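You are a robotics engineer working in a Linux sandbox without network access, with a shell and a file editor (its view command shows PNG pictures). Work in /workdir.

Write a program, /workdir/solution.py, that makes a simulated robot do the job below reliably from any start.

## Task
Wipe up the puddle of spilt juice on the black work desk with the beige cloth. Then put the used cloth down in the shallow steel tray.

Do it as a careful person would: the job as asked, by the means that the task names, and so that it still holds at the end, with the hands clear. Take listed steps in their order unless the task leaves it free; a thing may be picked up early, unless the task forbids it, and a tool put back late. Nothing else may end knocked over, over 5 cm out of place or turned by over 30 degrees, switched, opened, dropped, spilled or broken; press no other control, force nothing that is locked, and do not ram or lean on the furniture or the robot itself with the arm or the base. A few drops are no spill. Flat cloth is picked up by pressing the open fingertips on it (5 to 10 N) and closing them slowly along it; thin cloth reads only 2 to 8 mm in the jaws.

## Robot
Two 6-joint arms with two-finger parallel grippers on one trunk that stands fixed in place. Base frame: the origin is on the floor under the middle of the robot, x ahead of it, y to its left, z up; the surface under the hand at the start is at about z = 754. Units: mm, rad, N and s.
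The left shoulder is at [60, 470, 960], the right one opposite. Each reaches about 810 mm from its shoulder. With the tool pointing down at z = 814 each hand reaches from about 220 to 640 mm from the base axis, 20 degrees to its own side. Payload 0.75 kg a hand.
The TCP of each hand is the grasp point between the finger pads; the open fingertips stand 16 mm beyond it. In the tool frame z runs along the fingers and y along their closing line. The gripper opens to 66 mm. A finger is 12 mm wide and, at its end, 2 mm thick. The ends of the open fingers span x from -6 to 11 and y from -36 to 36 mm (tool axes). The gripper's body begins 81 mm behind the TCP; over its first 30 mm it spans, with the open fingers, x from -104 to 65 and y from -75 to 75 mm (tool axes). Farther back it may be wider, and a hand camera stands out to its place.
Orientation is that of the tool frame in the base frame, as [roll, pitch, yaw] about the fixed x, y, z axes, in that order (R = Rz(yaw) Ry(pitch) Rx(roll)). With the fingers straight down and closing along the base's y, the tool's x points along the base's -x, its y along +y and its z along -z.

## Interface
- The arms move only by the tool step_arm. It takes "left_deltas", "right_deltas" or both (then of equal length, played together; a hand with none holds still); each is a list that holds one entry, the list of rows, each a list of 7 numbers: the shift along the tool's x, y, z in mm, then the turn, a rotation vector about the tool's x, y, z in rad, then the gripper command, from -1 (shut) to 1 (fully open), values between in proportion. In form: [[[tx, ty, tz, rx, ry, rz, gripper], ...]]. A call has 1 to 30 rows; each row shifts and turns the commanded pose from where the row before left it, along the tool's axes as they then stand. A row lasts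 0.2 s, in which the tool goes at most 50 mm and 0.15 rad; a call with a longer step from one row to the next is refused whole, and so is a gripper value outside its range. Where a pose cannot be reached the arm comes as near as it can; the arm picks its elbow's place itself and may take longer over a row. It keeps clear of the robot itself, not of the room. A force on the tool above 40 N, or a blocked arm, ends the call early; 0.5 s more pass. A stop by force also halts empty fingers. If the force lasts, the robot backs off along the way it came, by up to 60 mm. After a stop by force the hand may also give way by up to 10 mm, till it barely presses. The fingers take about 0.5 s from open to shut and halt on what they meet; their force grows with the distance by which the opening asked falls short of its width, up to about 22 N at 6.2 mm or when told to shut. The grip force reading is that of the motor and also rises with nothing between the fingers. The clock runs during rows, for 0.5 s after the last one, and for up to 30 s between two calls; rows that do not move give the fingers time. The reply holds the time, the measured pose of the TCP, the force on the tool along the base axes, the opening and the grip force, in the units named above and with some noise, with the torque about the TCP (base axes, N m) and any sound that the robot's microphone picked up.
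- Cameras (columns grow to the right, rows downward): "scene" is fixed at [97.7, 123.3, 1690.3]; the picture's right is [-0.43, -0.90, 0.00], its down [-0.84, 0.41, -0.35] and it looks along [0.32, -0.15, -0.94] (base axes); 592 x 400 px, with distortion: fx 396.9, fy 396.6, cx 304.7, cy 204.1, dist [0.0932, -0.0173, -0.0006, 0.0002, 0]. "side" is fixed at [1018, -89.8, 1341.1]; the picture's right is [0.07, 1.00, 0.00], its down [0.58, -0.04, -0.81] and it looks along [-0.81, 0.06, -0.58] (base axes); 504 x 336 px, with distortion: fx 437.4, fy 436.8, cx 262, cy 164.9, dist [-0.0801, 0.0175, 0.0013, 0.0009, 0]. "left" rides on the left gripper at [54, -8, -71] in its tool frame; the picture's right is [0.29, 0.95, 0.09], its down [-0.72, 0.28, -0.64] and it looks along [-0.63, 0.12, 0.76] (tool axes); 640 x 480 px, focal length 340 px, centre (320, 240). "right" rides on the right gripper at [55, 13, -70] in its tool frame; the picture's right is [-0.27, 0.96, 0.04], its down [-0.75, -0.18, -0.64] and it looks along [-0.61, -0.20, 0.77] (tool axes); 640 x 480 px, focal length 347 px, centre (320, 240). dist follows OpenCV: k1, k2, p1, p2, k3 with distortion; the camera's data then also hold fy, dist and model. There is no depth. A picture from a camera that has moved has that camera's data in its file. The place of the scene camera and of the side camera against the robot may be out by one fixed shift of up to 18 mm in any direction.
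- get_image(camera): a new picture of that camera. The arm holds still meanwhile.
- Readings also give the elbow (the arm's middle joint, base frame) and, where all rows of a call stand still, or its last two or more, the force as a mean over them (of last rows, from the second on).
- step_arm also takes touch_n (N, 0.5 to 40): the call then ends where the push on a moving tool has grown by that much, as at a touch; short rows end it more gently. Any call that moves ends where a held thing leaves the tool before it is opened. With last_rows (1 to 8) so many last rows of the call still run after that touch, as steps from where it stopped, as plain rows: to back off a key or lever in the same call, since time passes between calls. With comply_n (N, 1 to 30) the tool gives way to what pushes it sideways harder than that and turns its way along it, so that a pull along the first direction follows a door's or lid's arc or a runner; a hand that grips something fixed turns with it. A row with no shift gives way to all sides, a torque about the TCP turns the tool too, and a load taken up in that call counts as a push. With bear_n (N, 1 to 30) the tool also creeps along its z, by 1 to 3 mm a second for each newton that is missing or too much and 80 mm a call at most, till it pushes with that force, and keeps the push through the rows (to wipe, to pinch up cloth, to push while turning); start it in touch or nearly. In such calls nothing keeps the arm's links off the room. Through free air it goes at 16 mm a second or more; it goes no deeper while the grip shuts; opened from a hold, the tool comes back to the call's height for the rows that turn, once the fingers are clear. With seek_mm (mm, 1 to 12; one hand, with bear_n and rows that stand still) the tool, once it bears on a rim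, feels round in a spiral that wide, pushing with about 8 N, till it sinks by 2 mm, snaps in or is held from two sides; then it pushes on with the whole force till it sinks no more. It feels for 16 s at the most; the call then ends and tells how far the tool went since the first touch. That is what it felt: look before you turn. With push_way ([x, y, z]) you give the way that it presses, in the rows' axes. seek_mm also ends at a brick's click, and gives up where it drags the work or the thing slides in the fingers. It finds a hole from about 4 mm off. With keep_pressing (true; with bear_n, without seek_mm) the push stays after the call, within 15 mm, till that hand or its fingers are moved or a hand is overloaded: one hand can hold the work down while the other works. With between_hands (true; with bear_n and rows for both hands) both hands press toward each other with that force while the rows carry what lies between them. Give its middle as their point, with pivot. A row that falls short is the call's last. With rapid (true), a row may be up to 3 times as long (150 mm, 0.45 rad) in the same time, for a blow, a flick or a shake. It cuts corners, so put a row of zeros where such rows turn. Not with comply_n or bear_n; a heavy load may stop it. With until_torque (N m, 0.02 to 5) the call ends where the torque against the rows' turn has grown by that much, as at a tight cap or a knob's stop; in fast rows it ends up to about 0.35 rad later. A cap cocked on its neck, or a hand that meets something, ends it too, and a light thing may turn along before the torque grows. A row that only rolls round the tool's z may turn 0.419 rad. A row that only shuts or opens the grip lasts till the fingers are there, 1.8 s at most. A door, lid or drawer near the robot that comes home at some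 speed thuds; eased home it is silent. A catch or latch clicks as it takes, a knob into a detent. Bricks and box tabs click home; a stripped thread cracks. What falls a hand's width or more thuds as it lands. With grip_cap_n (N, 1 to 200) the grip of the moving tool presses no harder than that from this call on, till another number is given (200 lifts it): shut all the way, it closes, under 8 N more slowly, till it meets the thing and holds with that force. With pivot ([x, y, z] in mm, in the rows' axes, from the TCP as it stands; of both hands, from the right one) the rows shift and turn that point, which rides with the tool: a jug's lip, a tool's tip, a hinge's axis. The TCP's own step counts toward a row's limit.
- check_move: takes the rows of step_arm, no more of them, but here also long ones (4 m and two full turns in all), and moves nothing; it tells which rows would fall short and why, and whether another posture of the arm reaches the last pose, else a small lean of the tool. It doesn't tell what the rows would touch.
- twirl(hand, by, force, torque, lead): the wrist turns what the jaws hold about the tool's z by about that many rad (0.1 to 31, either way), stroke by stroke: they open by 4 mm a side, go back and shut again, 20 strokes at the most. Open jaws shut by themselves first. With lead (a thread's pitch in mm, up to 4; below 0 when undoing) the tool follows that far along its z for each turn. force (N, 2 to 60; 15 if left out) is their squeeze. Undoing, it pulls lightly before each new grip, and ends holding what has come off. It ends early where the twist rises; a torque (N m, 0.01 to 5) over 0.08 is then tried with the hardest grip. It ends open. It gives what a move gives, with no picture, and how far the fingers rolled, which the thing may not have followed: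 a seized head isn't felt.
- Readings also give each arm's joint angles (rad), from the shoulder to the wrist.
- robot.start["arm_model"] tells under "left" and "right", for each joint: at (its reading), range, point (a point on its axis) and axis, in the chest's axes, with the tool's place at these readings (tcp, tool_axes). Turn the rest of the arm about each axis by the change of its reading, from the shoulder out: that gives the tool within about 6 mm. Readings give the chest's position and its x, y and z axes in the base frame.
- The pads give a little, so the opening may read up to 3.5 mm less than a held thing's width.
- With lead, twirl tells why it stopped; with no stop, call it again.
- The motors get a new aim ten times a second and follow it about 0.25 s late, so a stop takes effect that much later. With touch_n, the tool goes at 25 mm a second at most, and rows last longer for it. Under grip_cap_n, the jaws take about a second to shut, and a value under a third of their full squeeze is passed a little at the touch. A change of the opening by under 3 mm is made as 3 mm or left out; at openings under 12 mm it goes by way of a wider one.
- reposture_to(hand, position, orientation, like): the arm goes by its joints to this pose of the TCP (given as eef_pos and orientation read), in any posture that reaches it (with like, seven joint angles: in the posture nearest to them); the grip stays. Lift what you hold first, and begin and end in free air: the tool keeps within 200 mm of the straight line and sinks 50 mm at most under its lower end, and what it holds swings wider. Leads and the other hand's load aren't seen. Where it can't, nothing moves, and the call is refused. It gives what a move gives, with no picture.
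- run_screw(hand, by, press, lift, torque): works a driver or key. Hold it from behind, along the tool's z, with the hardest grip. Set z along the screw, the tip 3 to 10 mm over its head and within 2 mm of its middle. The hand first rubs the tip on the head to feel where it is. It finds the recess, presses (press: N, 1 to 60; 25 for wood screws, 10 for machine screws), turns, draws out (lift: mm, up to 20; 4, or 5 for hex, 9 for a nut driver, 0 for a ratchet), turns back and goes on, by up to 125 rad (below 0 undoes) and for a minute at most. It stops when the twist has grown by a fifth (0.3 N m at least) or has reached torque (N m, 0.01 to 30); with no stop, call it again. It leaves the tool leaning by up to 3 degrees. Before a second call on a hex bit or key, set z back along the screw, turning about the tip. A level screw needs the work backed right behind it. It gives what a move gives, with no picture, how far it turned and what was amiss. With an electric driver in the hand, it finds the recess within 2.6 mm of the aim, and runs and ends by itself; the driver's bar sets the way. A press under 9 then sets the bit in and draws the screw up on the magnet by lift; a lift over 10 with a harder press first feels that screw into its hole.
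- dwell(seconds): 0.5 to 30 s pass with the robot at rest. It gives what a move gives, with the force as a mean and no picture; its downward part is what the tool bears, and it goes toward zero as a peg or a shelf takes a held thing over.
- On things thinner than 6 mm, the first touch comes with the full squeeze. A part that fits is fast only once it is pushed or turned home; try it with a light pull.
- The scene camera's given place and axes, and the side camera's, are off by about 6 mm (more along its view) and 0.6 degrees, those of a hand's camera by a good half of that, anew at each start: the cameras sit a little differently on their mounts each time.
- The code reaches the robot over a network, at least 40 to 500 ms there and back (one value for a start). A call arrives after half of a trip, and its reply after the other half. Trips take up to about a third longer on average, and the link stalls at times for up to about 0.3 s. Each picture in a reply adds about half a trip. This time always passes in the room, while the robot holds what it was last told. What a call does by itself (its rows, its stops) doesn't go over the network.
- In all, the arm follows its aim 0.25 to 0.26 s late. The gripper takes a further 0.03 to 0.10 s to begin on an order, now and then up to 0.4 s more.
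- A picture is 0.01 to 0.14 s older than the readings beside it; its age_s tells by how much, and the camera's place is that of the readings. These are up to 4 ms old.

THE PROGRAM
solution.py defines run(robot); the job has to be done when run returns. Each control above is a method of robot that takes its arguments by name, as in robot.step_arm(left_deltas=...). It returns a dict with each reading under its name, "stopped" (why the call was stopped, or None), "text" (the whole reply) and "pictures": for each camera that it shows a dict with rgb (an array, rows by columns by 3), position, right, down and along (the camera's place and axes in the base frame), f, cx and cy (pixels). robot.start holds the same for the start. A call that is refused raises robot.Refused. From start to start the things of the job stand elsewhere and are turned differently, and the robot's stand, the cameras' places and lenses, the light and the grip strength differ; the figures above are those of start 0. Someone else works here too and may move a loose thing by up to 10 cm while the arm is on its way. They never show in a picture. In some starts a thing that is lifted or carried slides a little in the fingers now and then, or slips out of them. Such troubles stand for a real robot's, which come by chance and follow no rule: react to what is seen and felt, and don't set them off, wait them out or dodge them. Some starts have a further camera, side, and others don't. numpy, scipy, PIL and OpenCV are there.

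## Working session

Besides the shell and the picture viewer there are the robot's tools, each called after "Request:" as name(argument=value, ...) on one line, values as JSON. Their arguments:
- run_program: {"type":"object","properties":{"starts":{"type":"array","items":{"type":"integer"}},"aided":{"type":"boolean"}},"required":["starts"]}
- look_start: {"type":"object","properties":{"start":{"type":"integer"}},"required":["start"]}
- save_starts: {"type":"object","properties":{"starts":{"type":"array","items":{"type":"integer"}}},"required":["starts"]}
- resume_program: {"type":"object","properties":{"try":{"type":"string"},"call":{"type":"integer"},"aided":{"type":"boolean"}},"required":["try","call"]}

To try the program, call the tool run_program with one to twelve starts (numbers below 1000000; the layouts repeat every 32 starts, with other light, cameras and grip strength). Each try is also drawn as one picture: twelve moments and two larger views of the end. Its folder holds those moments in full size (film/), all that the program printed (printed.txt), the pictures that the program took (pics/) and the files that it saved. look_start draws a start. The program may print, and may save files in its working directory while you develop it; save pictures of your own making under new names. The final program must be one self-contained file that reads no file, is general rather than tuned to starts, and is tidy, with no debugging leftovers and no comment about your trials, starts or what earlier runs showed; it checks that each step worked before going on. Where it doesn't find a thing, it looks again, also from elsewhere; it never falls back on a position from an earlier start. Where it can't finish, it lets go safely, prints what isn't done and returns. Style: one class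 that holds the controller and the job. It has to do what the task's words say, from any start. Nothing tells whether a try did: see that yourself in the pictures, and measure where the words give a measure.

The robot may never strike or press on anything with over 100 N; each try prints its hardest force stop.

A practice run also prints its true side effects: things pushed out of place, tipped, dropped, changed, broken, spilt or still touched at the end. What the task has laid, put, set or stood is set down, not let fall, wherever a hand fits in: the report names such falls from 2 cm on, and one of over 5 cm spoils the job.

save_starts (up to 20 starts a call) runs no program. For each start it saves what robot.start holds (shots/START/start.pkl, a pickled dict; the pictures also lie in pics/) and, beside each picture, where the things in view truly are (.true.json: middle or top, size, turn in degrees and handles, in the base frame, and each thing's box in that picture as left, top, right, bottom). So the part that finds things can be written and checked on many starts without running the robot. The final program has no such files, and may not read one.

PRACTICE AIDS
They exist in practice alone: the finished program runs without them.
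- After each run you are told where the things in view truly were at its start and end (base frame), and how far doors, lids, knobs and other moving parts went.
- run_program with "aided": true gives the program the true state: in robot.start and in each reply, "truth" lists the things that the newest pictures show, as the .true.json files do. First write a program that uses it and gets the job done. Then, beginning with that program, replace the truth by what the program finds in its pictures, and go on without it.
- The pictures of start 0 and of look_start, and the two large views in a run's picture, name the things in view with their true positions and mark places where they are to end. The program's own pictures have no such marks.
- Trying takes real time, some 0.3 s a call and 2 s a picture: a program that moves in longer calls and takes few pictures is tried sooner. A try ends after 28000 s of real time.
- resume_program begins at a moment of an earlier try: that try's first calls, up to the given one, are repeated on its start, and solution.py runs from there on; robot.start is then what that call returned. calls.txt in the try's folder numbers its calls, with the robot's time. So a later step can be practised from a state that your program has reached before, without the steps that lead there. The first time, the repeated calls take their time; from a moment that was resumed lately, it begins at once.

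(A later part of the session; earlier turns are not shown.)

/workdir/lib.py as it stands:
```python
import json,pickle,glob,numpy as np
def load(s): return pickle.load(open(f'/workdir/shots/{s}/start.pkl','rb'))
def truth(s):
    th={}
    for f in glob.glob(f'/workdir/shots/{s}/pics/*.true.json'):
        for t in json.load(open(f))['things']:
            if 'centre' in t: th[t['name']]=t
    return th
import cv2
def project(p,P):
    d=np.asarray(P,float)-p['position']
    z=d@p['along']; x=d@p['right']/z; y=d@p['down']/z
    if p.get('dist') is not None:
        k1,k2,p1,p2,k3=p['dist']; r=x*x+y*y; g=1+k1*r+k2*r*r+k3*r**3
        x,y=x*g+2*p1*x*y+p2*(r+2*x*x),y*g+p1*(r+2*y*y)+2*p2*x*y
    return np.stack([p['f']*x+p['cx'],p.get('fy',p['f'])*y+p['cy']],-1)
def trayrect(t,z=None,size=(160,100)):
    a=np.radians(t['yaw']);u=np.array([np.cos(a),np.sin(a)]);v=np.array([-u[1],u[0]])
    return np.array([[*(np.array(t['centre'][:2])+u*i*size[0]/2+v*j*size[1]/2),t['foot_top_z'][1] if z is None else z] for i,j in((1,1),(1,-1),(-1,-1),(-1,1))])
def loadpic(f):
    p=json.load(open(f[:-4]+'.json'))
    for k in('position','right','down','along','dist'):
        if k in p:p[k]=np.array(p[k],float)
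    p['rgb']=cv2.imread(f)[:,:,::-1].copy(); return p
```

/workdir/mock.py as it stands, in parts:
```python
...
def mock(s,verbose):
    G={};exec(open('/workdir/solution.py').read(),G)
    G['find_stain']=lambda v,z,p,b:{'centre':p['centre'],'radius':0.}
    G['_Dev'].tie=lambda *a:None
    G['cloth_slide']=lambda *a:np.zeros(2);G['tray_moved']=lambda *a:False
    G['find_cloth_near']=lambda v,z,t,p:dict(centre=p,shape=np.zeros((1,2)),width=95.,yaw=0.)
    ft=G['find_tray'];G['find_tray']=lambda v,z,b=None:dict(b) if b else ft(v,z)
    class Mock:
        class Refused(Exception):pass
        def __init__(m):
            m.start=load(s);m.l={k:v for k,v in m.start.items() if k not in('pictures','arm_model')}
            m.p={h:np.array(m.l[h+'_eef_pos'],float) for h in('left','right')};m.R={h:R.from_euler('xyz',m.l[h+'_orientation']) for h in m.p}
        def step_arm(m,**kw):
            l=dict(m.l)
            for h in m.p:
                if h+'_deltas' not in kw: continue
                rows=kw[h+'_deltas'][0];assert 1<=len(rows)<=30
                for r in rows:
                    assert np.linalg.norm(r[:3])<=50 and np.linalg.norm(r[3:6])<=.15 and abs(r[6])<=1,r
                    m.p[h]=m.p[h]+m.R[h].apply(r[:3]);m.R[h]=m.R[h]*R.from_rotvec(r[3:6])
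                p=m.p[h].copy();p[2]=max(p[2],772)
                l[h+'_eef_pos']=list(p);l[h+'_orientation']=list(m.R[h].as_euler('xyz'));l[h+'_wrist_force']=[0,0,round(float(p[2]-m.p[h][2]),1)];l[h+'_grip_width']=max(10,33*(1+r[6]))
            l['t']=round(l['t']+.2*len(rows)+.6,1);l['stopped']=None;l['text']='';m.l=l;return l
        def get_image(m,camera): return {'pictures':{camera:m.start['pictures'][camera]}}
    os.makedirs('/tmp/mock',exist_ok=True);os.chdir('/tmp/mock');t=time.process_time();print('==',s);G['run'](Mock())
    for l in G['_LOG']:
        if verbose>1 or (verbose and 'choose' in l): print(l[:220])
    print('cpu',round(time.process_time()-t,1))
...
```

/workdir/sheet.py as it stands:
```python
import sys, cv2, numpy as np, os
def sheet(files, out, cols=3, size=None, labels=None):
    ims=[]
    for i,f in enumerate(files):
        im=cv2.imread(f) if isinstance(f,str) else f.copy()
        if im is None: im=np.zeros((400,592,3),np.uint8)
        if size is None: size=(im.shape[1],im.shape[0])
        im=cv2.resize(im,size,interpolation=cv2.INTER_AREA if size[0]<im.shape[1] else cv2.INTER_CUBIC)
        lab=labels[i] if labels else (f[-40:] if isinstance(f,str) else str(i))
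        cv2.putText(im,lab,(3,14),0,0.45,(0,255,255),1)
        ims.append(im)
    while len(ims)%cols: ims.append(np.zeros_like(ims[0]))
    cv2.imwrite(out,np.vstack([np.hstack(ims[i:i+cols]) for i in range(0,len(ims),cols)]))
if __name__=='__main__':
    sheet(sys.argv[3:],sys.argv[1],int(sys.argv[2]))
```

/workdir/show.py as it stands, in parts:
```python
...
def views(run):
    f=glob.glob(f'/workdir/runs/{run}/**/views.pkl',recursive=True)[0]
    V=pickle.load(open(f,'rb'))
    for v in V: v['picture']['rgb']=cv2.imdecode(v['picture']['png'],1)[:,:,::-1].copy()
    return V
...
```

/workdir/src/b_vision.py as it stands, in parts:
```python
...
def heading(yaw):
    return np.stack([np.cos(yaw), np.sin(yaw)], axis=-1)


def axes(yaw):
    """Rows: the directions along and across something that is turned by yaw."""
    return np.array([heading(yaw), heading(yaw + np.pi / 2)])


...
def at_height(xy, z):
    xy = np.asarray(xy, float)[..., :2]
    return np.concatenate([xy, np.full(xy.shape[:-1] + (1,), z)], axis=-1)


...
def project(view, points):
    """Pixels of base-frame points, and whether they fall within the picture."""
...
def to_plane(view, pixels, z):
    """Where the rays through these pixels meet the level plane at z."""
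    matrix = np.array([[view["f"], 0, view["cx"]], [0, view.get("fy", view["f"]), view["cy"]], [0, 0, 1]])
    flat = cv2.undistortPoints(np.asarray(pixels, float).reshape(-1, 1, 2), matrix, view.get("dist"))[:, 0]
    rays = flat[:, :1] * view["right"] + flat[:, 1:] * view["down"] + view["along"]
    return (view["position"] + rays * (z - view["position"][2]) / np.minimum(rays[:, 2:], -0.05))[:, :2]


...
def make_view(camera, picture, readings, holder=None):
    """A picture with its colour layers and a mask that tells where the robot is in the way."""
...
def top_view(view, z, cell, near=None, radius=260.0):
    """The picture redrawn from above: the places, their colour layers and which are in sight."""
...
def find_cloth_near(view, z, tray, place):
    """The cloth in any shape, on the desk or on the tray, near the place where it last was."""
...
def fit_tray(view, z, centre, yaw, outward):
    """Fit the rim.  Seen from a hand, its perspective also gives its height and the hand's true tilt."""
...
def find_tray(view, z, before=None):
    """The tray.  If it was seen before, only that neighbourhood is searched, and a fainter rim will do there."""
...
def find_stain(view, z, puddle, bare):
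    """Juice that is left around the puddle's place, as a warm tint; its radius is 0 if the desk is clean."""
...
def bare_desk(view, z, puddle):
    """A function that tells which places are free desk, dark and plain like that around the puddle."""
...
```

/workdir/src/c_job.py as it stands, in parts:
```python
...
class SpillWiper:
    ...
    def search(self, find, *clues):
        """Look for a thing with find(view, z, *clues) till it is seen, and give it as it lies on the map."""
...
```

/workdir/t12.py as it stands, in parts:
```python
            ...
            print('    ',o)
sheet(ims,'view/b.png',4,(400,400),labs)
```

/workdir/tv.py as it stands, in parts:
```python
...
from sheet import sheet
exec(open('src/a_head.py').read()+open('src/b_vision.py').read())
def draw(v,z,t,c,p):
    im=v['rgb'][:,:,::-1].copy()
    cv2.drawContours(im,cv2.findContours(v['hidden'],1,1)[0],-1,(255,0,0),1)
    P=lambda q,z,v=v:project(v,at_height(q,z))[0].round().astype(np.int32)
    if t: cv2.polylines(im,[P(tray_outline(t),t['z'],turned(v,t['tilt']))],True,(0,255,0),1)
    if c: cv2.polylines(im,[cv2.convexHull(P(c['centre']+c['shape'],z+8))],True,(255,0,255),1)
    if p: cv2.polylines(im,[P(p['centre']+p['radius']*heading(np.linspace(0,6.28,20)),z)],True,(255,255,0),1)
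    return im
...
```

Request:
run_program(starts=[10,21,23,3,14,116,136,27,72,114], aided=true)

```text
start 10: the program ran to its end; ended at 178 s after 109 calls; force stops 0; side effects: none; picture: runs/010_start10/film.png
truly, at the start (base frame, mm): beige cloth middle [586.0, -219.0, 762.0], its own corners [[677.0, -142.0, 765.0], [669.0, -156.0, 767.0], [667.0, -180.0, 771.0], [673.0, -141.0, 761.0]], 26% lying open; steel tool tray top [402.0, 140.0, 760.0], turned -70.0 degrees; steel tool tray middle [402.0, 140.0, 765.0], turned -70.0 degrees; nail sticker sheet middle [552.0, -73.0, 757.0], its own corners [[527.0, -118.0, 757.0], [588.0, -110.0, 757.0], [577.0, -28.0, 757.0], [516.0, -37.0, 757.0]], 100% lying open; silver stud pouch middle [640.0, 135.0, 760.0]; pink bead pouch middle [638.0, 211.0, 760.0]; empty film wrapper middle [657.0, 76.0, 759.0], its own corners [[620.0, 91.0, 761.0], [619.0, 70.0, 757.0], [694.0, 60.0, 761.0], [696.0, 82.0, 757.0]], 87% lying open; black bead pouch middle [644.0, -15.0, 763.0]; pearl bead pouch middle [687.0, 10.0, 760.0]; gold stud pouch middle [671.0, -105.0, 760.0]
truly, at the end (base frame, mm): beige cloth middle [401.0, 142.0, 784.0], its own corners [[361.0, 201.0, 762.0], [324.0, 178.0, 764.0], [342.0, 198.0, 796.0], [377.0, 182.0, 765.0]], 16% lying open; steel tool tray top [402.0, 140.0, 760.0], turned -70.0 degrees; practice tile middle [232.0, -811.0, 761.0], turned -85.0 degrees; steel tool tray middle [402.0, 140.0, 765.0], turned -70.0 degrees; practice tile middle [157.0, -812.0, 761.0], turned -98.0 degrees
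  share 0.89 [ 1. -3.]
The juice is wiped up.
The cloth lies in the tray.
t 176.4 steps ['survey', 'pick_up', 'wipe', 'wipe', 'lay_down', 'pick_up', 'put_in_tray']

start 21: the program ran to its end; ended at 159 s after 117 calls; force stops 0; side effects: cloth is still touched; picture: runs/010_start21/film.png
truly, at the start (base frame, mm): beige cloth middle [589.0, -144.0, 757.0], its own corners [[666.0, -54.0, 760.0], [660.0, -68.0, 763.0], [662.0, -93.0, 766.0], [662.0, -53.0, 756.0]], 26% lying open; steel tool tray top [246.0, 343.0, 755.0], turned 3.0 degrees; pink bead pouch middle [571.0, 289.0, 755.0]; silver stud pouch middle [585.0, 214.0, 755.0]; steel tool tray middle [246.0, 343.0, 761.0], turned 3.0 degrees; empty film wrapper middle [612.0, 159.0, 754.0], its own corners [[573.0, 168.0, 756.0], [576.0, 146.0, 752.0], [651.0, 148.0, 757.0], [650.0, 171.0, 752.0]], 87% lying open; black bead pouch middle [613.0, 67.0, 759.0]; nail sticker sheet middle [532.0, -5.0, 752.0], its own corners [[514.0, -54.0, 752.0], [573.0, -36.0, 752.0], [549.0, 43.0, 752.0], [490.0, 25.0, 752.0]], 100% lying open; pearl bead pouch middle [652.0, 98.0, 755.0]; clear box lid middle [606.0, 451.0, 758.0], turned -70.0 degrees; gold stud pouch middle [655.0, -18.0, 755.0]; practice tile middle [332.0, -784.0, 757.0], turned -76.0 degrees
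truly, at the end (base frame, mm): beige cloth middle [251.0, 341.0, 783.0], its own corners [[172.0, 315.0, 761.0], [197.0, 295.0, 761.0], [185.0, 290.0, 784.0], [200.0, 334.0, 761.0]], 14% lying open; steel tool tray top [246.0, 343.0, 755.0], turned 3.0 degrees; steel tool tray middle [246.0, 343.0, 761.0], turned 3.0 degrees; practice tile middle [342.0, 660.0, 757.0], turned 38.0 degrees; practice tile middle [332.0, -784.0, 757.0], turned -76.0 degrees; clear box lid middle [606.0, 451.0, 758.0], turned -70.0 degrees; practice tile middle [258.0, -797.0, 757.0], turned -89.0 degrees; pink bead pouch middle [571.0, 289.0, 755.0]
truly, parts that move: sixty second key slides from 0 (shut) to 2 (open) mm: -0 at the start, -0 to -0 on the way, -0 at the end
  share 0.84 [17. -3.]
The juice is wiped up.
The cloth lies in the tray.
t 158.3 steps ['survey', 'pick_up', 'wipe', 'wipe', 'lay_down', 'pick_up', 'pick_up', 'put_in_tray']

start 23: the program ran to its end; ended at 203 s after 134 calls; force stops 0; side effects: none; picture: runs/010_start23/film.png
truly, at the start (base frame, mm): beige cloth middle [608.0, -195.0, 751.0], its own corners [[689.0, -108.0, 753.0], [683.0, -122.0, 756.0], [683.0, -147.0, 760.0], [685.0, -108.0, 750.0]], 26% lying open; steel tool tray top [457.0, 284.0, 749.0], turned -42.0 degrees; steel tool tray middle [457.0, 284.0, 754.0], turned -42.0 degrees; silver stud pouch middle [621.0, 163.0, 748.0]; nail sticker sheet middle [557.0, -54.0, 746.0], its own corners [[538.0, -101.0, 745.0], [597.0, -86.0, 745.0], [577.0, -6.0, 745.0], [517.0, -22.0, 745.0]], 100% lying open; pink bead pouch middle [610.0, 238.0, 748.0]; empty film wrapper middle [645.0, 106.0, 748.0], its own corners [[607.0, 117.0, 750.0], [608.0, 96.0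, 745.0], [683.0, 94.0, 750.0], [683.0, 117.0, 746.0]], 87% lying open; black bead pouch middle [642.0, 15.0, 752.0]; pearl bead pouch middle [682.0, 44.0, 748.0]
truly, at the end (base frame, mm): beige cloth middle [454.0, 281.0, 775.0], its own corners [[411.0, 308.0, 751.0], [411.0, 265.0, 753.0], [370.0, 293.0, 768.0], [443.0, 298.0, 751.0]], 14% lying open; steel tool tray top [457.0, 284.0, 749.0], turned -42.0 degrees; steel tool tray middle [457.0, 284.0, 754.0], turned -42.0 degrees; practice tile middle [322.0, -823.0, 750.0], turned -78.0 degrees
  share 0.95 [ 1. -2.]
The juice is wiped up.
The cloth lies in the tray.
t 201.7 steps ['survey', 'pick_up', 'wipe', 'wipe', 'wipe', 'lay_down', 'pick_up', 'pick_up', 'put_in_tray']

start 3: the program ran to its end; ended at 130 s after 88 calls; force stops 0; side effects: none; picture: runs/010_start3/film.png
truly, at the start (base frame, mm): beige cloth middle [578.0, -655.0, 765.0], its own corners [[697.0, -655.0, 767.0], [682.0, -660.0, 770.0], [664.0, -678.0, 774.0], [695.0, -652.0, 763.0]], 26% lying open; steel tool tray top [646.0, -241.0, 762.0], turned -80.0 degrees; steel tool tray middle [646.0, -241.0, 768.0], turned -80.0 degrees; nail sticker sheet middle [646.0, -522.0, 759.0], its own corners [[598.0, -540.0, 759.0], [650.0, -573.0, 759.0], [694.0, -504.0, 759.0], [642.0, -471.0, 759.0]], 100% lying open
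truly, at the end (base frame, mm): beige cloth middle [639.0, -239.0, 787.0], its own corners [[571.0, -193.0, 774.0], [572.0, -221.0, 789.0], [581.0, -176.0, 790.0], [621.0, -207.0, 770.0]], 17% lying open; steel tool tray top [646.0, -241.0, 762.0], turned -80.0 degrees; nail sticker sheet middle [646.0, -522.0, 759.0], its own corners [[598.0, -540.0, 759.0], [650.0, -573.0, 759.0], [694.0, -504.0, 759.0], [642.0, -471.0, 759.0]], 100% lying open
  share 0.87 [-3. -6.]
The juice is wiped up.
The cloth lies in the tray.
t 129.8 steps ['survey', 'pick_up', 'wipe', 'wipe', 'put_in_tray']

start 14: the program ran to its end; ended at 172 s after 104 calls; force stops 0; side effects: none; picture: runs/010_start14/film.png
truly, at the start (base frame, mm): beige cloth middle [208.0, -1073.0, 765.0], its own corners [[298.0, -1150.0, 768.0], [283.0, -1145.0, 770.0], [258.0, -1146.0, 774.0], [298.0, -1147.0, 764.0]], 26% lying open; steel tool tray top [523.0, -770.0, 763.0], turned 65.0 degrees; steel tool tray middle [523.0, -770.0, 768.0], turned 65.0 degrees
truly, at the end (base frame, mm): beige cloth middle [530.0, -767.0, 787.0], its own corners [[538.0, -826.0, 766.0], [567.0, -822.0, 788.0], [539.0, -842.0, 796.0], [538.0, -786.0, 768.0]], 15% lying open
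  share 0.9 [-7.  5.]
The juice is wiped up.
The cloth lies in the tray.
t 171.0 steps ['survey', 'pick_up', 'wipe', 'wipe', 'wipe', 'put_in_tray']

start 116: the program ran to its end; ended at 186 s after 115 calls; force stops 0; side effects: none; picture: runs/010_start116/film.png
truly, at the start (base frame, mm): beige cloth middle [737.0, -251.0, 756.0], its own corners [[815.0, -163.0, 759.0], [809.0, -177.0, 761.0], [810.0, -202.0, 765.0], [811.0, -162.0, 755.0]], 26% lying open; steel tool tray top [341.0, 165.0, 754.0], turned 70.0 degrees; steel tool tray middle [341.0, 165.0, 759.0], turned 70.0 degrees; nail sticker sheet middle [682.0, -112.0, 751.0], its own corners [[663.0, -160.0, 751.0], [723.0, -143.0, 751.0], [700.0, -64.0, 751.0], [641.0, -82.0, 751.0]], 100% lying open; black bead pouch middle [764.0, -41.0, 757.0]
truly, at the end (base frame, mm): beige cloth middle [338.0, 165.0, 779.0], its own corners [[351.0, 237.0, 766.0], [313.0, 253.0, 766.0], [342.0, 257.0, 783.0], [329.0, 176.0, 756.0]], 17% lying open; steel tool tray top [341.0, 165.0, 754.0], turned 70.0 degrees; practice tile middle [557.0, 564.0, 755.0], turned -55.0 degrees; steel tool tray middle [341.0, 165.0, 759.0], turned 70.0 degrees
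  share 0.86 [ 2. -2.]
The juice is wiped up.
The cloth lies in the tray.
t 184.7 steps ['survey', 'pick_up', 'wipe', 'wipe', 'lay_down', 'pick_up', 'pick_up', 'put_in_tray']

start 136: the program ran to its end; ended at 156 s after 85 calls; force stops 0; side effects: none; picture: runs/010_start136/film.png
truly, at the start (base frame, mm): 
truly, at the end (base frame, mm): beige cloth middle [764.0, 341.0, 788.0], its own corners [[704.0, 319.0, 764.0], [716.0, 287.0, 764.0], [695.0, 292.0, 795.0], [726.0, 315.0, 766.0]], 14% lying open; steel tool tray top [767.0, 334.0, 761.0], turned 4.0 degrees; gold stud pouch middle [470.0, 477.0, 762.0]; pearl bead pouch middle [469.0, 360.0, 761.0]; black bead pouch middle [508.0, 390.0, 765.0]; nail lamp cord middle [526.0, -434.0, 767.0]; empty film wrapper middle [506.0, 299.0, 760.0], its own corners [[545.0, 288.0, 763.0], [543.0, 310.0, 758.0], [468.0, 310.0, 763.0], [468.0, 288.0, 759.0]], 87% lying open; nail sticker sheet middle [592.0, 460.0, 759.0], its own corners [[611.0, 508.0, 758.0], [552.0, 491.0, 758.0], [573.0, 412.0, 758.0], [633.0, 428.0, 758.0]], 100% lying open; silver stud pouch middle [531.0, 242.0, 761.0]; nail lamp middle [670.0, -398.0, 803.0], turned 94.0 degrees
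  share 0.95 [-2. -1.]
The juice is wiped up.
The cloth lies in the tray.
t 154.3 steps ['survey', 'pick_up', 'wipe', 'wipe', 'put_in_tray']

start 27: the program ran to its end; ended at 191 s after 116 calls; force stops 0; side effects: none; picture: runs/010_start27/film.png
truly, at the start (base frame, mm): beige cloth middle [650.0, -196.0, 759.0], its own corners [[732.0, -110.0, 761.0], [726.0, -124.0, 764.0], [726.0, -149.0, 768.0], [729.0, -110.0, 757.0]], 26% lying open; steel tool tray top [287.0, 288.0, 756.0], turned 21.0 degrees; steel tool tray middle [287.0, 288.0, 762.0], turned 21.0 degrees; nail sticker sheet middle [601.0, -55.0, 753.0], its own corners [[581.0, -102.0, 753.0], [641.0, -87.0, 753.0], [621.0, -7.0, 753.0], [561.0, -22.0, 753.0]], 100% lying open; pink bead pouch middle [657.0, 237.0, 756.0]; silver stud pouch middle [667.0, 162.0, 756.0]; empty film wrapper middle [691.0, 105.0, 755.0], its own corners [[652.0, 116.0, 758.0], [653.0, 94.0, 753.0], [728.0, 92.0, 758.0], [729.0, 115.0, 754.0]], 87% lying open; black bead pouch middle [687.0, 13.0, 760.0]
truly, at the end (base frame, mm): beige cloth middle [293.0, 284.0, 783.0], its own corners [[243.0, 264.0, 759.0], [258.0, 234.0, 759.0], [234.0, 218.0, 795.0], [259.0, 245.0, 767.0]], 14% lying open; steel tool tray middle [287.0, 288.0, 762.0], turned 21.0 degrees; practice tile middle [358.0, -821.0, 758.0], turned -79.0 degrees; practice tile middle [284.0, -830.0, 758.0], turned -92.0 degrees
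  share 0.91 [-2.  2.]
The juice is wiped up.
The cloth lies in the tray.
t 189.5 steps ['survey', 'pick_up', 'wipe', 'wipe', 'lay_down', 'pick_up', 'pick_up', 'put_in_tray']

start 72: the program ran to its end; ended at 173 s after 116 calls; force stops 0; side effects: none; picture: runs/010_start72/film.png
truly, at the start (base frame, mm): beige cloth middle [628.0, -114.0, 750.0], its own corners [[708.0, -26.0, 752.0], [702.0, -41.0, 755.0], [702.0, -66.0, 759.0], [704.0, -26.0, 748.0]], 26% lying open; steel tool tray top [401.0, 152.0, 747.0], turned -176.0 degrees; steel tool tray middle [401.0, 152.0, 753.0], turned -176.0 degrees; nail sticker sheet middle [575.0, 27.0, 744.0], its own corners [[556.0, -21.0, 744.0], [616.0, -5.0, 744.0], [595.0, 74.0, 744.0], [535.0, 58.0, 744.0]], 100% lying open; silver stud pouch middle [636.0, 245.0, 747.0]; black bead pouch middle [659.0, 96.0, 751.0]; empty film wrapper middle [661.0, 188.0, 746.0], its own corners [[623.0, 198.0, 749.0], [624.0, 177.0, 744.0], [699.0, 176.0, 749.0], [699.0, 199.0, 745.0]], 87% lying open; gold stud pouch middle [698.0, 10.0, 747.0]; pink bead pouch middle [625.0, 319.0, 747.0]
truly, at the end (base frame, mm): beige cloth middle [404.0, 152.0, 771.0], its own corners [[346.0, 131.0, 749.0], [349.0, 140.0, 756.0], [334.0, 98.0, 764.0], [366.0, 153.0, 749.0]], 15% lying open; steel tool tray top [401.0, 152.0, 747.0], turned -176.0 degrees; practice tile middle [421.0, 716.0, 749.0], turned 30.0 degrees; practice tile middle [275.0, -756.0, 749.0], turned -91.0 degrees; practice tile middle [355.0, -766.0, 749.0], turned -105.0 degrees; steel tool tray middle [401.0, 152.0, 753.0], turned -176.0 degrees
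  share 0.88 [-3. -2.]
The juice is wiped up.
The cloth lies in the tray.
t 172.9 steps ['survey', 'pick_up', 'wipe', 'wipe', 'lay_down', 'pick_up', 'pick_up', 'put_in_tray']

start 114: the program ran to its end; ended at 166 s after 109 calls; force stops 0; side effects: cloth is still touched; picture: runs/010_start114/film.png
truly, at the start (base frame, mm): beige cloth middle [537.0, -179.0, 761.0], its own corners [[626.0, -101.0, 763.0], [618.0, -114.0, 766.0], [616.0, -139.0, 770.0], [622.0, -100.0, 760.0]], 26% lying open; steel tool tray top [241.0, 216.0, 759.0], turned -57.0 degrees; steel tool tray middle [241.0, 216.0, 764.0], turned -57.0 degrees; practice tile middle [422.0, 621.0, 760.0], turned -31.0 degrees; practice tile middle [194.0, -778.0, 760.0], turned -84.0 degrees; practice tile middle [119.0, -781.0, 760.0], turned -97.0 degrees; sixty second key middle [476.0, 786.0, 845.0], slid to -0.0 (shut 0.0, open 2.0); gel brush middle [-4.0, -826.0, 760.0], turned -88.0 degrees; gel pot lid middle [218.0, -888.0, 775.0], turned -168.0 degrees; gel pot lid middle [143.0, -890.0, 775.0], turned -160.0 degrees; gel pot middle [218.0, -888.0, 766.0], turned -168.0 degrees; gel pot middle [143.0, -890.0, 766.0], turned -160.0 degrees
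truly, at the end (base frame, mm): beige cloth middle [237.0, 208.0, 785.0], its own corners [[176.0, 268.0, 801.0], [188.0, 215.0, 823.0], [181.0, 254.0, 816.0], [195.0, 235.0, 764.0]], 14% lying open; steel tool tray top [241.0, 216.0, 759.0], turned -57.0 degrees; practice tile middle [422.0, 621.0, 760.0], turned -31.0 degrees; steel tool tray middle [241.0, 216.0, 764.0], turned -57.0 degrees; sixty second key middle [476.0, 786.0, 845.0], slid to -0.0 (shut 0.0, open 2.0); practice tile middle [194.0, -778.0, 760.0], turned -84.0 degrees; practice tile middle [119.0, -781.0, 760.0], turned -97.0 degrees
truly, parts that move: sixty second key slides from 0 (shut) to 2 (open) mm: -0 at the start, -0 to -0 on the way, -0 at the end
  share 0.9 [ 4. -4.]
The juice is wiped up.
The cloth lies in the tray.
t 165.5 steps ['survey', 'pick_up', 'wipe', 'wipe', 'lay_down', 'pick_up', 'put_in_tray']
```

```bash
cd /workdir; R="010_start10 010_start21 010_start23 010_start3 010_start14 010_start116 010_start136 010_start27 010_start72 010_start114"; python3 show.py 'scene_put_in_tray-check_tray$|side_put_in_tray-snap' 5 $R; for r in $R; do echo == $r; grep -h "cloth_slide\|find_stain\|tray_moved\|survey ->\|STOP" runs/$r/log.txt | sed "s/'centre': //; s/'radius'://; s/ ->//" | tr '\n' ' ' | cut -c1-500; echo; done
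```

```text
== 010_start10
  survey None ties=[('l', [13.7, -12.3]), ('r', [11.0, -2.5])] desk=757.0   cloth_slide [0.0, 5.0]   find_stain {[346.78, -143.05],  50.94}   find_stain {[365.7, -105.91],  0.0}   cloth_slide [-15.0, -25.0]   tray_moved False   tray_moved False 

== 010_start21
  survey None ties=[('l', [9.3, 7.1]), ('r', [7.0, 10.7])] desk=751.8   cloth_slide [15.0, -5.0]   find_stain {[406.46, -111.22],  9.01}   find_stain {[361.46, -78.72],  0.0}   cloth_slide [10.0, -40.0]   cloth_slide [10.0, -35.0]   tray_moved False   tray_moved False 

== 010_start23
  survey None ties=[('l', [15.2, -11.0]), ('r', [12.3, -23.3])] desk=741.2   cloth_slide [10.0, -10.0]   find_stain {[349.13, -50.68],  12.31}   find_stain {[386.63, -170.68],  26.01}   find_stain {[387.88, -98.18],  0.0}   cloth_slide [10.0, -30.0]   cloth_slide [10.0, -25.0]   tray_moved False   tray_moved False 

== 010_start3
  survey None ties=[('r', [5.8, -7.2]), ('r', [3.7, 2.6])] desk=754.2   cloth_slide [0.0, 0.0]   find_stain {[459.35, -467.87],  44.03}   find_stain {[485.6, -435.37],  0.0}   tray_moved False   tray_moved False 

== 010_start14
  survey None ties=[('r', [3.0, 8.9]), ('r', [8.8, 1.4])] desk=754.3   cloth_slide [0.0, -5.0]   find_stain {[289.16, -852.58],  17.98}   find_stain {[192.63, -882.74],  12.56}   find_stain {[278.88, -862.74],  0.0}   tray_moved False   tray_moved False 

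== 010_start116
  survey None ties=[('l', [-11.3, 3.5]), ('r', [-17.3, 6.0])] desk=751.0   cloth_slide [5.0, -5.0]   find_stain {[518.54, -160.54],  47.28}   find_stain {[531.82, -174.85],  0.0}   cloth_slide [10.0, -55.0]   cloth_slide [10.0, -55.0]   tray_moved False   tray_moved False 

== 010_start136
  survey None ties=[('l', [2.2, 16.2]), ('l', [3.2, 13.2])] desk=759.2   cloth_slide [0.0, 0.0]   find_stain {[752.28, 504.67],  0.0}   find_stain {[752.28, 504.67],  0.0}   tray_moved False   tray_moved False 

== 010_start27
  survey None ties=[('r', [-8.8, 1.2])] desk=750.0   cloth_slide [5.0, -5.0]   find_stain {[469.31, -128.83],  65.49}   find_stain {[443.06, -111.33],  0.0}   cloth_slide [10.0, -30.0]   cloth_slide [15.0, -35.0]   tray_moved False   tray_moved False 

== 010_start72
  survey None ties=[('l', [-2.4, -1.3]), ('r', [0.7, 7.8])] desk=748.4   cloth_slide [15.0, 5.0]   find_stain {[374.84, -11.77],  60.48}   find_stain {[404.84, -30.52],  0.0}   cloth_slide [20.0, -45.0]   cloth_slide [20.0, -45.0]   tray_moved False   tray_moved False 

== 010_start114
  survey None ties=[('r', [23.8, 1.2])] desk=750.0   cloth_slide [10.0, -5.0]   find_stain {[313.14, -62.24],  17.9}   find_stain {[308.14, -78.49],  0.0}   cloth_slide [10.0, -25.0]   tray_moved False   tray_moved False 
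```

View /workdir/view/a.png

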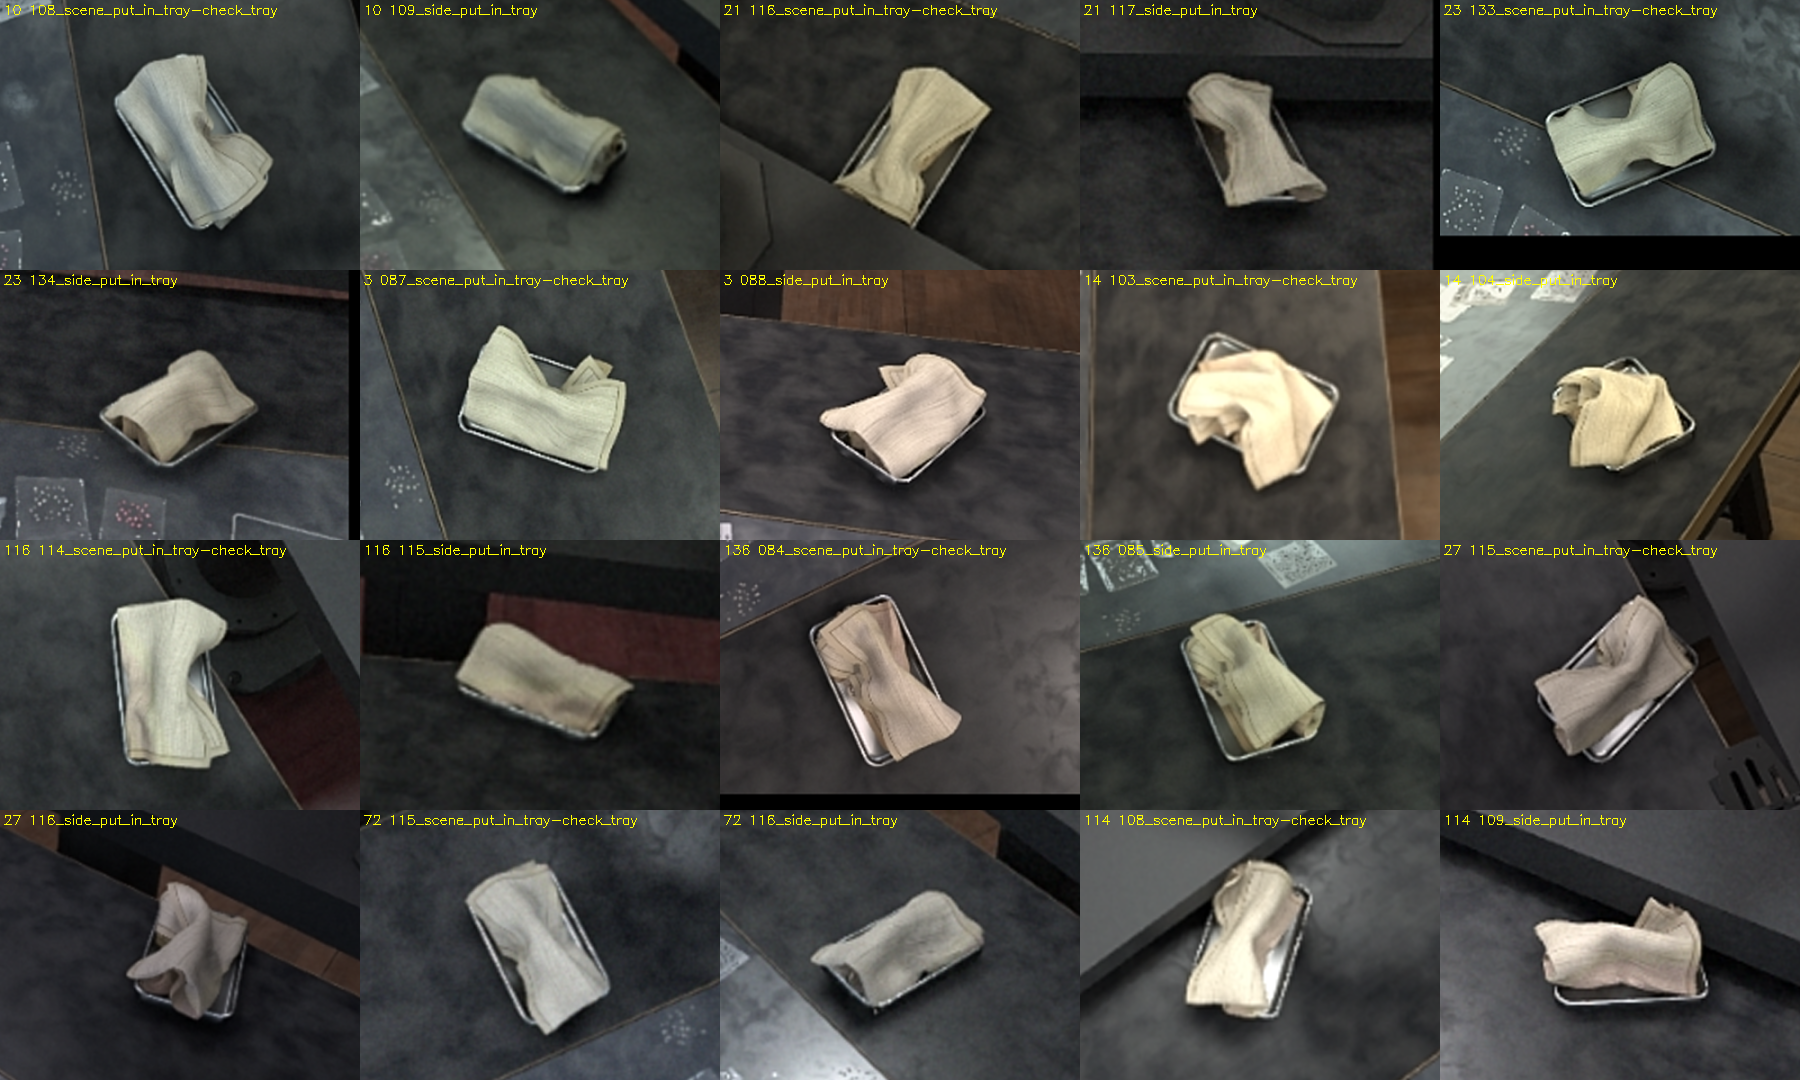

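```bash
cd /workdir && cat > t14.py <<'E'
import sys,re
from show import views,crop
exec(open('tv.py').read().split("if __name__")[0])
ims=[];labs=[];SS=[]
for run in sys.argv[1:]:
    VV=views(run)
    V=[V for V in VV if re.search('scene_put_in_tray(-check_tray)?$',V['tag'])][-1]
    v=make_view('scene',V['picture'],V['readings']);t=V['tray']
    g,l,seen=top_view(v,775.,2.,t['centre'],160)
    c=find_cloth_near(v,750.,t,t['centre'])
    P=to_plane(v,project(v,at_height(c['centre']+c['shape'],775.))[0],775.)
    L=(P-t['centre'])@axes(t['yaw']).T
    S=np.array([(L@heading(a)).max() for a in np.radians(np.arange(0,360,15))]);SS.append(S)
    T=V['truth']
    print(run,sum('lay_down' in x['tag'] for x in VV)>0,S[::2].round().astype(int),round(c['score'],2),T.get('beige cloth',{}).get('size'))
SS=np.array(SS)
for a in range(7):
    q=np.concatenate([SS[:,i%24] for i in (a,12-a,12+a,24-a)]);print(a*15,q.mean().round(),q.std().round(),q.max().round(), 'tray',round(79*np.cos(np.radians(a*15))+49*np.sin(np.radians(a*15))))
o=[]
for s in sorted(int(s) for s in os.listdir('shots')):
    th=truth(s)
    if 'steel tool tray' in th:
        t=th['steel tool tray'];x=trayrect(t)[:,0].min()
        if x<215 and abs(t['centre'][1])<700:o.append((round(x),s,round(t['centre'][0]),round(t['centre'][1]),round((t['yaw']+90)%180-90)))
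print(sorted(o))
E
python3 t14.py 010_start10 010_start21 010_start23 010_start3 010_start14 010_start116 010_start136 010_start27 010_start72 010_start114 009_start13; tail -32 runs/010_start114/log.txt | cut -c1-250
```

```text
010_start10 True [92 87 76 49 74 86 87 89 84 62 83 92] 1.84 None
010_start21 True [103 102  88  54  67  74  67  78  74  56  89 101] 1.81 None
010_start23 True [85 88 75 49 71 84 85 92 81 53 79 91] 1.78 None
010_start3 False [83 81 68 49 73 89 89 93 84 68 90 94] 1.86 None
010_start14 False [79 83 74 76 91 92 85 91 79 60 77 86] 1.38 None
010_start116 True [89 91 78 51 77 87 90 93 83 72 92 93] 1.93 None
010_start136 False [83 83 73 51 73 78 83 95 87 59 76 86] 1.63 None
010_start27 True [85 93 81 59 81 87 92 86 75 52 72 79] 1.9 None
010_start72 True [91 87 75 51 79 93 90 90 82 55 79 95] 1.83 None
010_start114 True [91 88 72 41 63 82 89 86 70 53 85 98] 1.51 None
009_start13 True [78 76 64 48 83 98 99 92 79 62 81 86] 1.67 None
0 87.0 7.0 103.0 tray 79
15 88.0 6.0 104.0 tray 89
30 88.0 6.0 102.0 tray 93
45 85.0 6.0 97.0 tray 91
60 78.0 7.0 92.0 tray 82
75 67.0 7.0 86.0 tray 68
90 56.0 8.0 76.0 tray 49
[(155, 114, 241, 216, -57), (163, 21, 246, 343, 3), (163, 117, 246, 343, 3), (188, 6, 282, 261, 27), (188, 102, 282, 261, 27), (188, 134, 282, 261, 27), (194, 27, 287, 288, 21), (194, 123, 287, 288, 21), (195, 16, 284, 104, 51), (195, 112, 284, 104, 51), (201, 37, 252, 287, 89), (201, 101, 252, 287, 89), (203, 12, 293, 66, 49), (203, 108, 293, 66, 49), (205, 18, 291, 215, -57), (208, 1, 262, -15, 87), (208, 33, 262, -15, 87), (208, 129, 262, -15, 87), (214, 7, 308, 264, -38), (214, 103, 308, 264, -38)]
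    #89 t=138.1 l [317.1, -1.8, 775.3] [-67.0, 0.0, 5.0] e=[1.6, 0.9, 5.7] F=[-3.8, 7.3, 13.2] w=65.9
    #90 look side cloth=[324.0, -3.0, 773.0] top=800.0 c=[[395, -62, 758], [336, 86, 770], [236, 31, 761], [312, -100, 770]] open=0.17  tray=[241.0, 216.0, 764.0] yaw=-57.0
    #91 t=147.1 l [323.5, -2.7, 776.6] [-67.0, 1.0, 6.0] e=[8.0, 0.0, 7.0] F=[0.9, 2.0, 11.6] w=13.0
    #92 t=149.1 l [313.0, 4.2, 871.8] [-67.0, -0.0, 1.0] e=[-2.5, 6.9, -28.6] F=[-0.5, 0.7, -8.4] w=12.7
  pick_up -> None ties=[('r', [23.8, 1.2])] desk=755.4
put_in_tray t=149.1 cpu=8.8
  choose left <(189, 6)> <(189,)> stand aside -> [390.65, 282.73, 900.4, -0.61, 0.0, 0.08]
    #93 t=152.2 l [389.4, 282.9, 888.8] [-36.0, -0.0, 3.0] e=[-1.3, 0.2, -11.6] F=[13.5, -8.4, -2.6] w=12.4
    #94 look scene cloth=[388.0, 282.0, 881.0] top=918.0 c=[[472, 266, 895], [344, 349, 852], [310, 288, 846], [434, 207, 870]] open=0.11  tray=[241.0, 216.0, 764.0] yaw=-57.0
  locate tray <f> {'centre': [222.52, 212.27], 'yaw': -0.99, 'z': 767.0, 'tilt': [0.0, -0.0, 0.0], 'score': 1.75} -> {'centre': [222.83, 211.66], 'yaw': -0.99, 'z': 767.0, 'tilt': [-0.0, -0.0, 0.0], 'score': 1.45}
    #95 look scene cloth=[388.0, 282.0, 881.0] top=918.0 c=[[472, 266, 895], [344, 349, 851], [310, 288, 846], [434, 207, 870]] open=0.11  tray=[241.0, 216.0, 764.0] yaw=-57.0
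  choose left <(16800, 6)> <(16800,)> reach the tray -> [239.25, 212.36, 797.87, -0.99, -0.0, 0.06]
    #96 t=156.0 l [240.0, 214.0, 890.9] [-56.0, 0.0, 2.0] e=[0.7, 1.6, -9.5] F=[8.6, -10.9, -1.9] w=12.4
    #97 look side cloth=[240.0, 211.0, 883.0] top=921.0 c=[[313, 166, 896], [223, 289, 855], [170, 246, 848], [256, 124, 872]] open=0.11  tray=[241.0, 216.0, 764.0] yaw=-57.0
    #98 look left cloth=[240.0, 211.0, 883.0] top=921.0 c=[[312, 166, 896], [223, 289, 855], [170, 246, 848], [256, 124, 872]] open=0.11  tray=[241.0, 216.0, 764.0] yaw=-57.0
    #99 look scene cloth=[240.0, 211.0, 883.0] top=921.0 c=[[312, 166, 896], [223, 289, 855], [170, 246, 848], [256, 124, 872]] open=0.11  tray=[241.0, 216.0, 764.0] yaw=-57.0
    #100 look scene cloth=[240.0, 211.0, 883.0] top=921.0 c=[[312, 166, 896], [224, 289, 855], [170, 246, 847], [256, 124, 872]] open=0.11  tray=[241.0, 216.0, 764.0] yaw=-57.0
  tray_moved -> False
    #101 t=158.3 l [240.9, 212.4, 824.0] [-56.0, 0.0, 4.0] e=[1.6, 0.0, 1.1] F=[3.2, -1.8, 6.3] w=12.4
    #102 t=159.6 l [239.9, 213.5, 796.9] [-57.0, 0.0, 3.0] e=[2.3, 1.2, 0.2] F=[0.5, -0.7, 6.2] w=12.4
    #103 look side cloth=[237.0, 209.0, 793.0] top=827.0 c=[[313, 176, 793], [234, 291, 777], [176, 267, 803], [254, 120, 782]] open=0.12  tray=[241.0, 216.0, 764.0] yaw=-57.0
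    #104 t=161.4 l [240.1, 213.1, 796.1] [-57.0, 0.0, 3.0] e=[2.5, 0.8, -0.6] F=[0.0, 0.1, 2.6] w=39.2
    #105 t=163.3 l [236.3, 217.4, 887.8] [-57.0, 0.0, 1.0] e=[-1.3, 5.1, -12.6] F=[-2.2, -1.0, -8.7] w=39.2
    #106 t=165.5 l [277.7, 468.9, 1012.3] [-1.0, 0.0, -1.0] e=[-2.3, -1.1, -7.7] F=[1.2, -1.2, -7.4] w=65.9
    #107 look scene cloth=[237.0, 208.0, 785.0] top=823.0 c=[[315, 171, 797], [240, 295, 767], [176, 268, 801], [254, 114, 781]] open=0.14  tray=[241.0, 216.0, 764.0] yaw=-57.0
  locate cloth <f> {'centre': [222.83, 211.66], 'yaw': -0.99, 'z': 767.0, 'tilt': [-0.0, -0.0, 0.0], 'score': 1.45} [222.89, 211.49] -> {'centre': [221.81, 206.17], 'width': 95.88, 'yaw': 2.12, 'score': 1.52}
    #108 look scene cloth=[237.0, 208.0, 785.0] top=823.0 c=[[315, 171, 797], [240, 295, 767], [176, 268, 801], [254, 114, 781]] open=0.14  tray=[241.0, 216.0, 764.0] yaw=-57.0
  tray_moved -> False
  share 0.9 [ 4. -4.]
  check_tray <view> -> None
    #109 look side cloth=[237.0, 208.0, 785.0] top=823.0 c=[[314, 171, 797], [240, 295, 767], [176, 268, 801], [254, 114, 781]] open=0.14  tray=[241.0, 216.0, 764.0] yaw=-57.0
  put_in_tray -> None
```

```bash
cd /workdir && cat > t10.py <<'E'
import sys,re
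from show import views,crop
src=open('tv.py').read().split("if __name__")[0].replace("+open('src/b_vision.py').read())","+open('src/b_vision.py').read().replace('    if stained.sum()','    DEV.update(tint=tint*usable,peak=tint[inner].max())\\n    if stained.sum()'))")
DEV={};exec(src)
ims=[];labs=[]
for run in sys.argv[1:]:
    VV=views(run)
    B=[V for V in VV if re.search('scene_survey$',V['tag'])][0]
    bare=bare_desk(make_view('scene',B['picture'],B['readings']),750.,B['puddle'])
    W=[V for V in VV if re.search('scene_wipe$',V['tag'])][1::2]+[V for V in VV if re.search('scene_put_in_tray-check_tray$',V['tag'])][-1:]
    for V in W:
            v=make_view('scene',V['picture'],V['readings'],V['holder'])
            DEV.clear();st=find_stain(v,750.,V['puddle'],bare)
            if not DEV: continue
            g,l,seen=top_view(v,750.,2.5,V['puddle']['centre'],DEV['tint'].shape[0]*1.25-.01)
            px=project(v,at_height(g,750))[0].astype(np.float32)
            rgb=cv2.remap(v['rgb'],px,None,1)[:,:,::-1]
            ims.append(np.hstack([np.clip(rgb*(110/np.median(rgb)),0,255).astype(np.uint8),cv2.applyColorMap(np.clip((DEV['tint']+0.03)/0.13*255,0,255).astype(np.uint8),cv2.COLORMAP_JET)]));labs.append(run.split('start')[1]+f" t={V['readings']['t']:.0f} r={st['radius']:.0f} pk={DEV['peak']:.3f}"+' END'*('tray' in V['tag']))
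sheet(ims,'view/b.png',6,(320,160),labs)
E
R="010_start10 010_start21 010_start23 010_start3 010_start14 010_start116 010_start136 010_start27 010_start72 010_start114"; python3 t10.py $R
cat > t6.py <<'E'
import sys,re
from show import views
exec(open('tv.py').read().split("if __name__")[0])
ims=[];labs=[]
_rl=rim_line
def rim_line(view,tray,axis,sign,reach,o):
    r=_rl(view,tray,axis,sign,reach,o)
    L.append((reach,r));return r
for run in sys.argv[1:]:
    V=[v for v in views(run) if re.search('(left|right)_survey',v['tag'])][0]
    v=make_view(V['camera'],V['picture'],V['readings']);L=[]
    fit_tray(v,750.,V['tray']['centre'],V['tray']['yaw'],.014);L0=L[:];t=find_tray(v,750.,V['tray']);L=L0
    T=V['truth'].get('steel tool tray')
    print(run,[None if r is None else round(float(r[1]),1) for a,r in L[-4:]],t and round(t['score'],2),t and T and ((t['centre']-T['centre'][:2]).round(),round(t['z']-T['foot_top_z'][1])))
    im=draw(v,750.,t,None,None)
    for i,(a,r) in enumerate(L):
        if r: cv2.line(im,*map(tuple,r[0].astype(int).tolist()),[(0,0,255),(0,255,255),(255,0,255)][min(i//4,2)],1)
    ims.append(im);labs.append(run)
sheet(ims,'view/a.png',4 if len(ims)>4 else 2,(440,330) if len(ims)>4 else (640,480),labs)
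E
python3 t6.py $R
```

```text
010_start10 [0.5, None, 1.1, 1.2] 1.53 None
010_start21 [0.9, None, 1.2, 1.5] 1.53 (array([ 0., -6.]), -1)
010_start23 [0.3, 1.5, 0.9, 1.4] 1.28 (array([ 6., -4.]), -5)
010_start3 [None, 1.0, 1.4, 1.3] 1.54 None
010_start14 [0.8, None, 1.5, 1.4] 1.54 (array([3., 1.]), -6)
010_start116 [1.1, None, 1.3, 1.3] 1.57 (array([2., 3.]), 0)
010_start136 [None, 0.5, 1.0, 0.9] 1.5 None
010_start27 [None, 0.8, None, 1.1] None None
010_start72 [0.7, None, 1.1, 1.1] 1.57 (array([-6., -2.]), 3)
010_start114 [0.6, None, None, 1.6] None None
```

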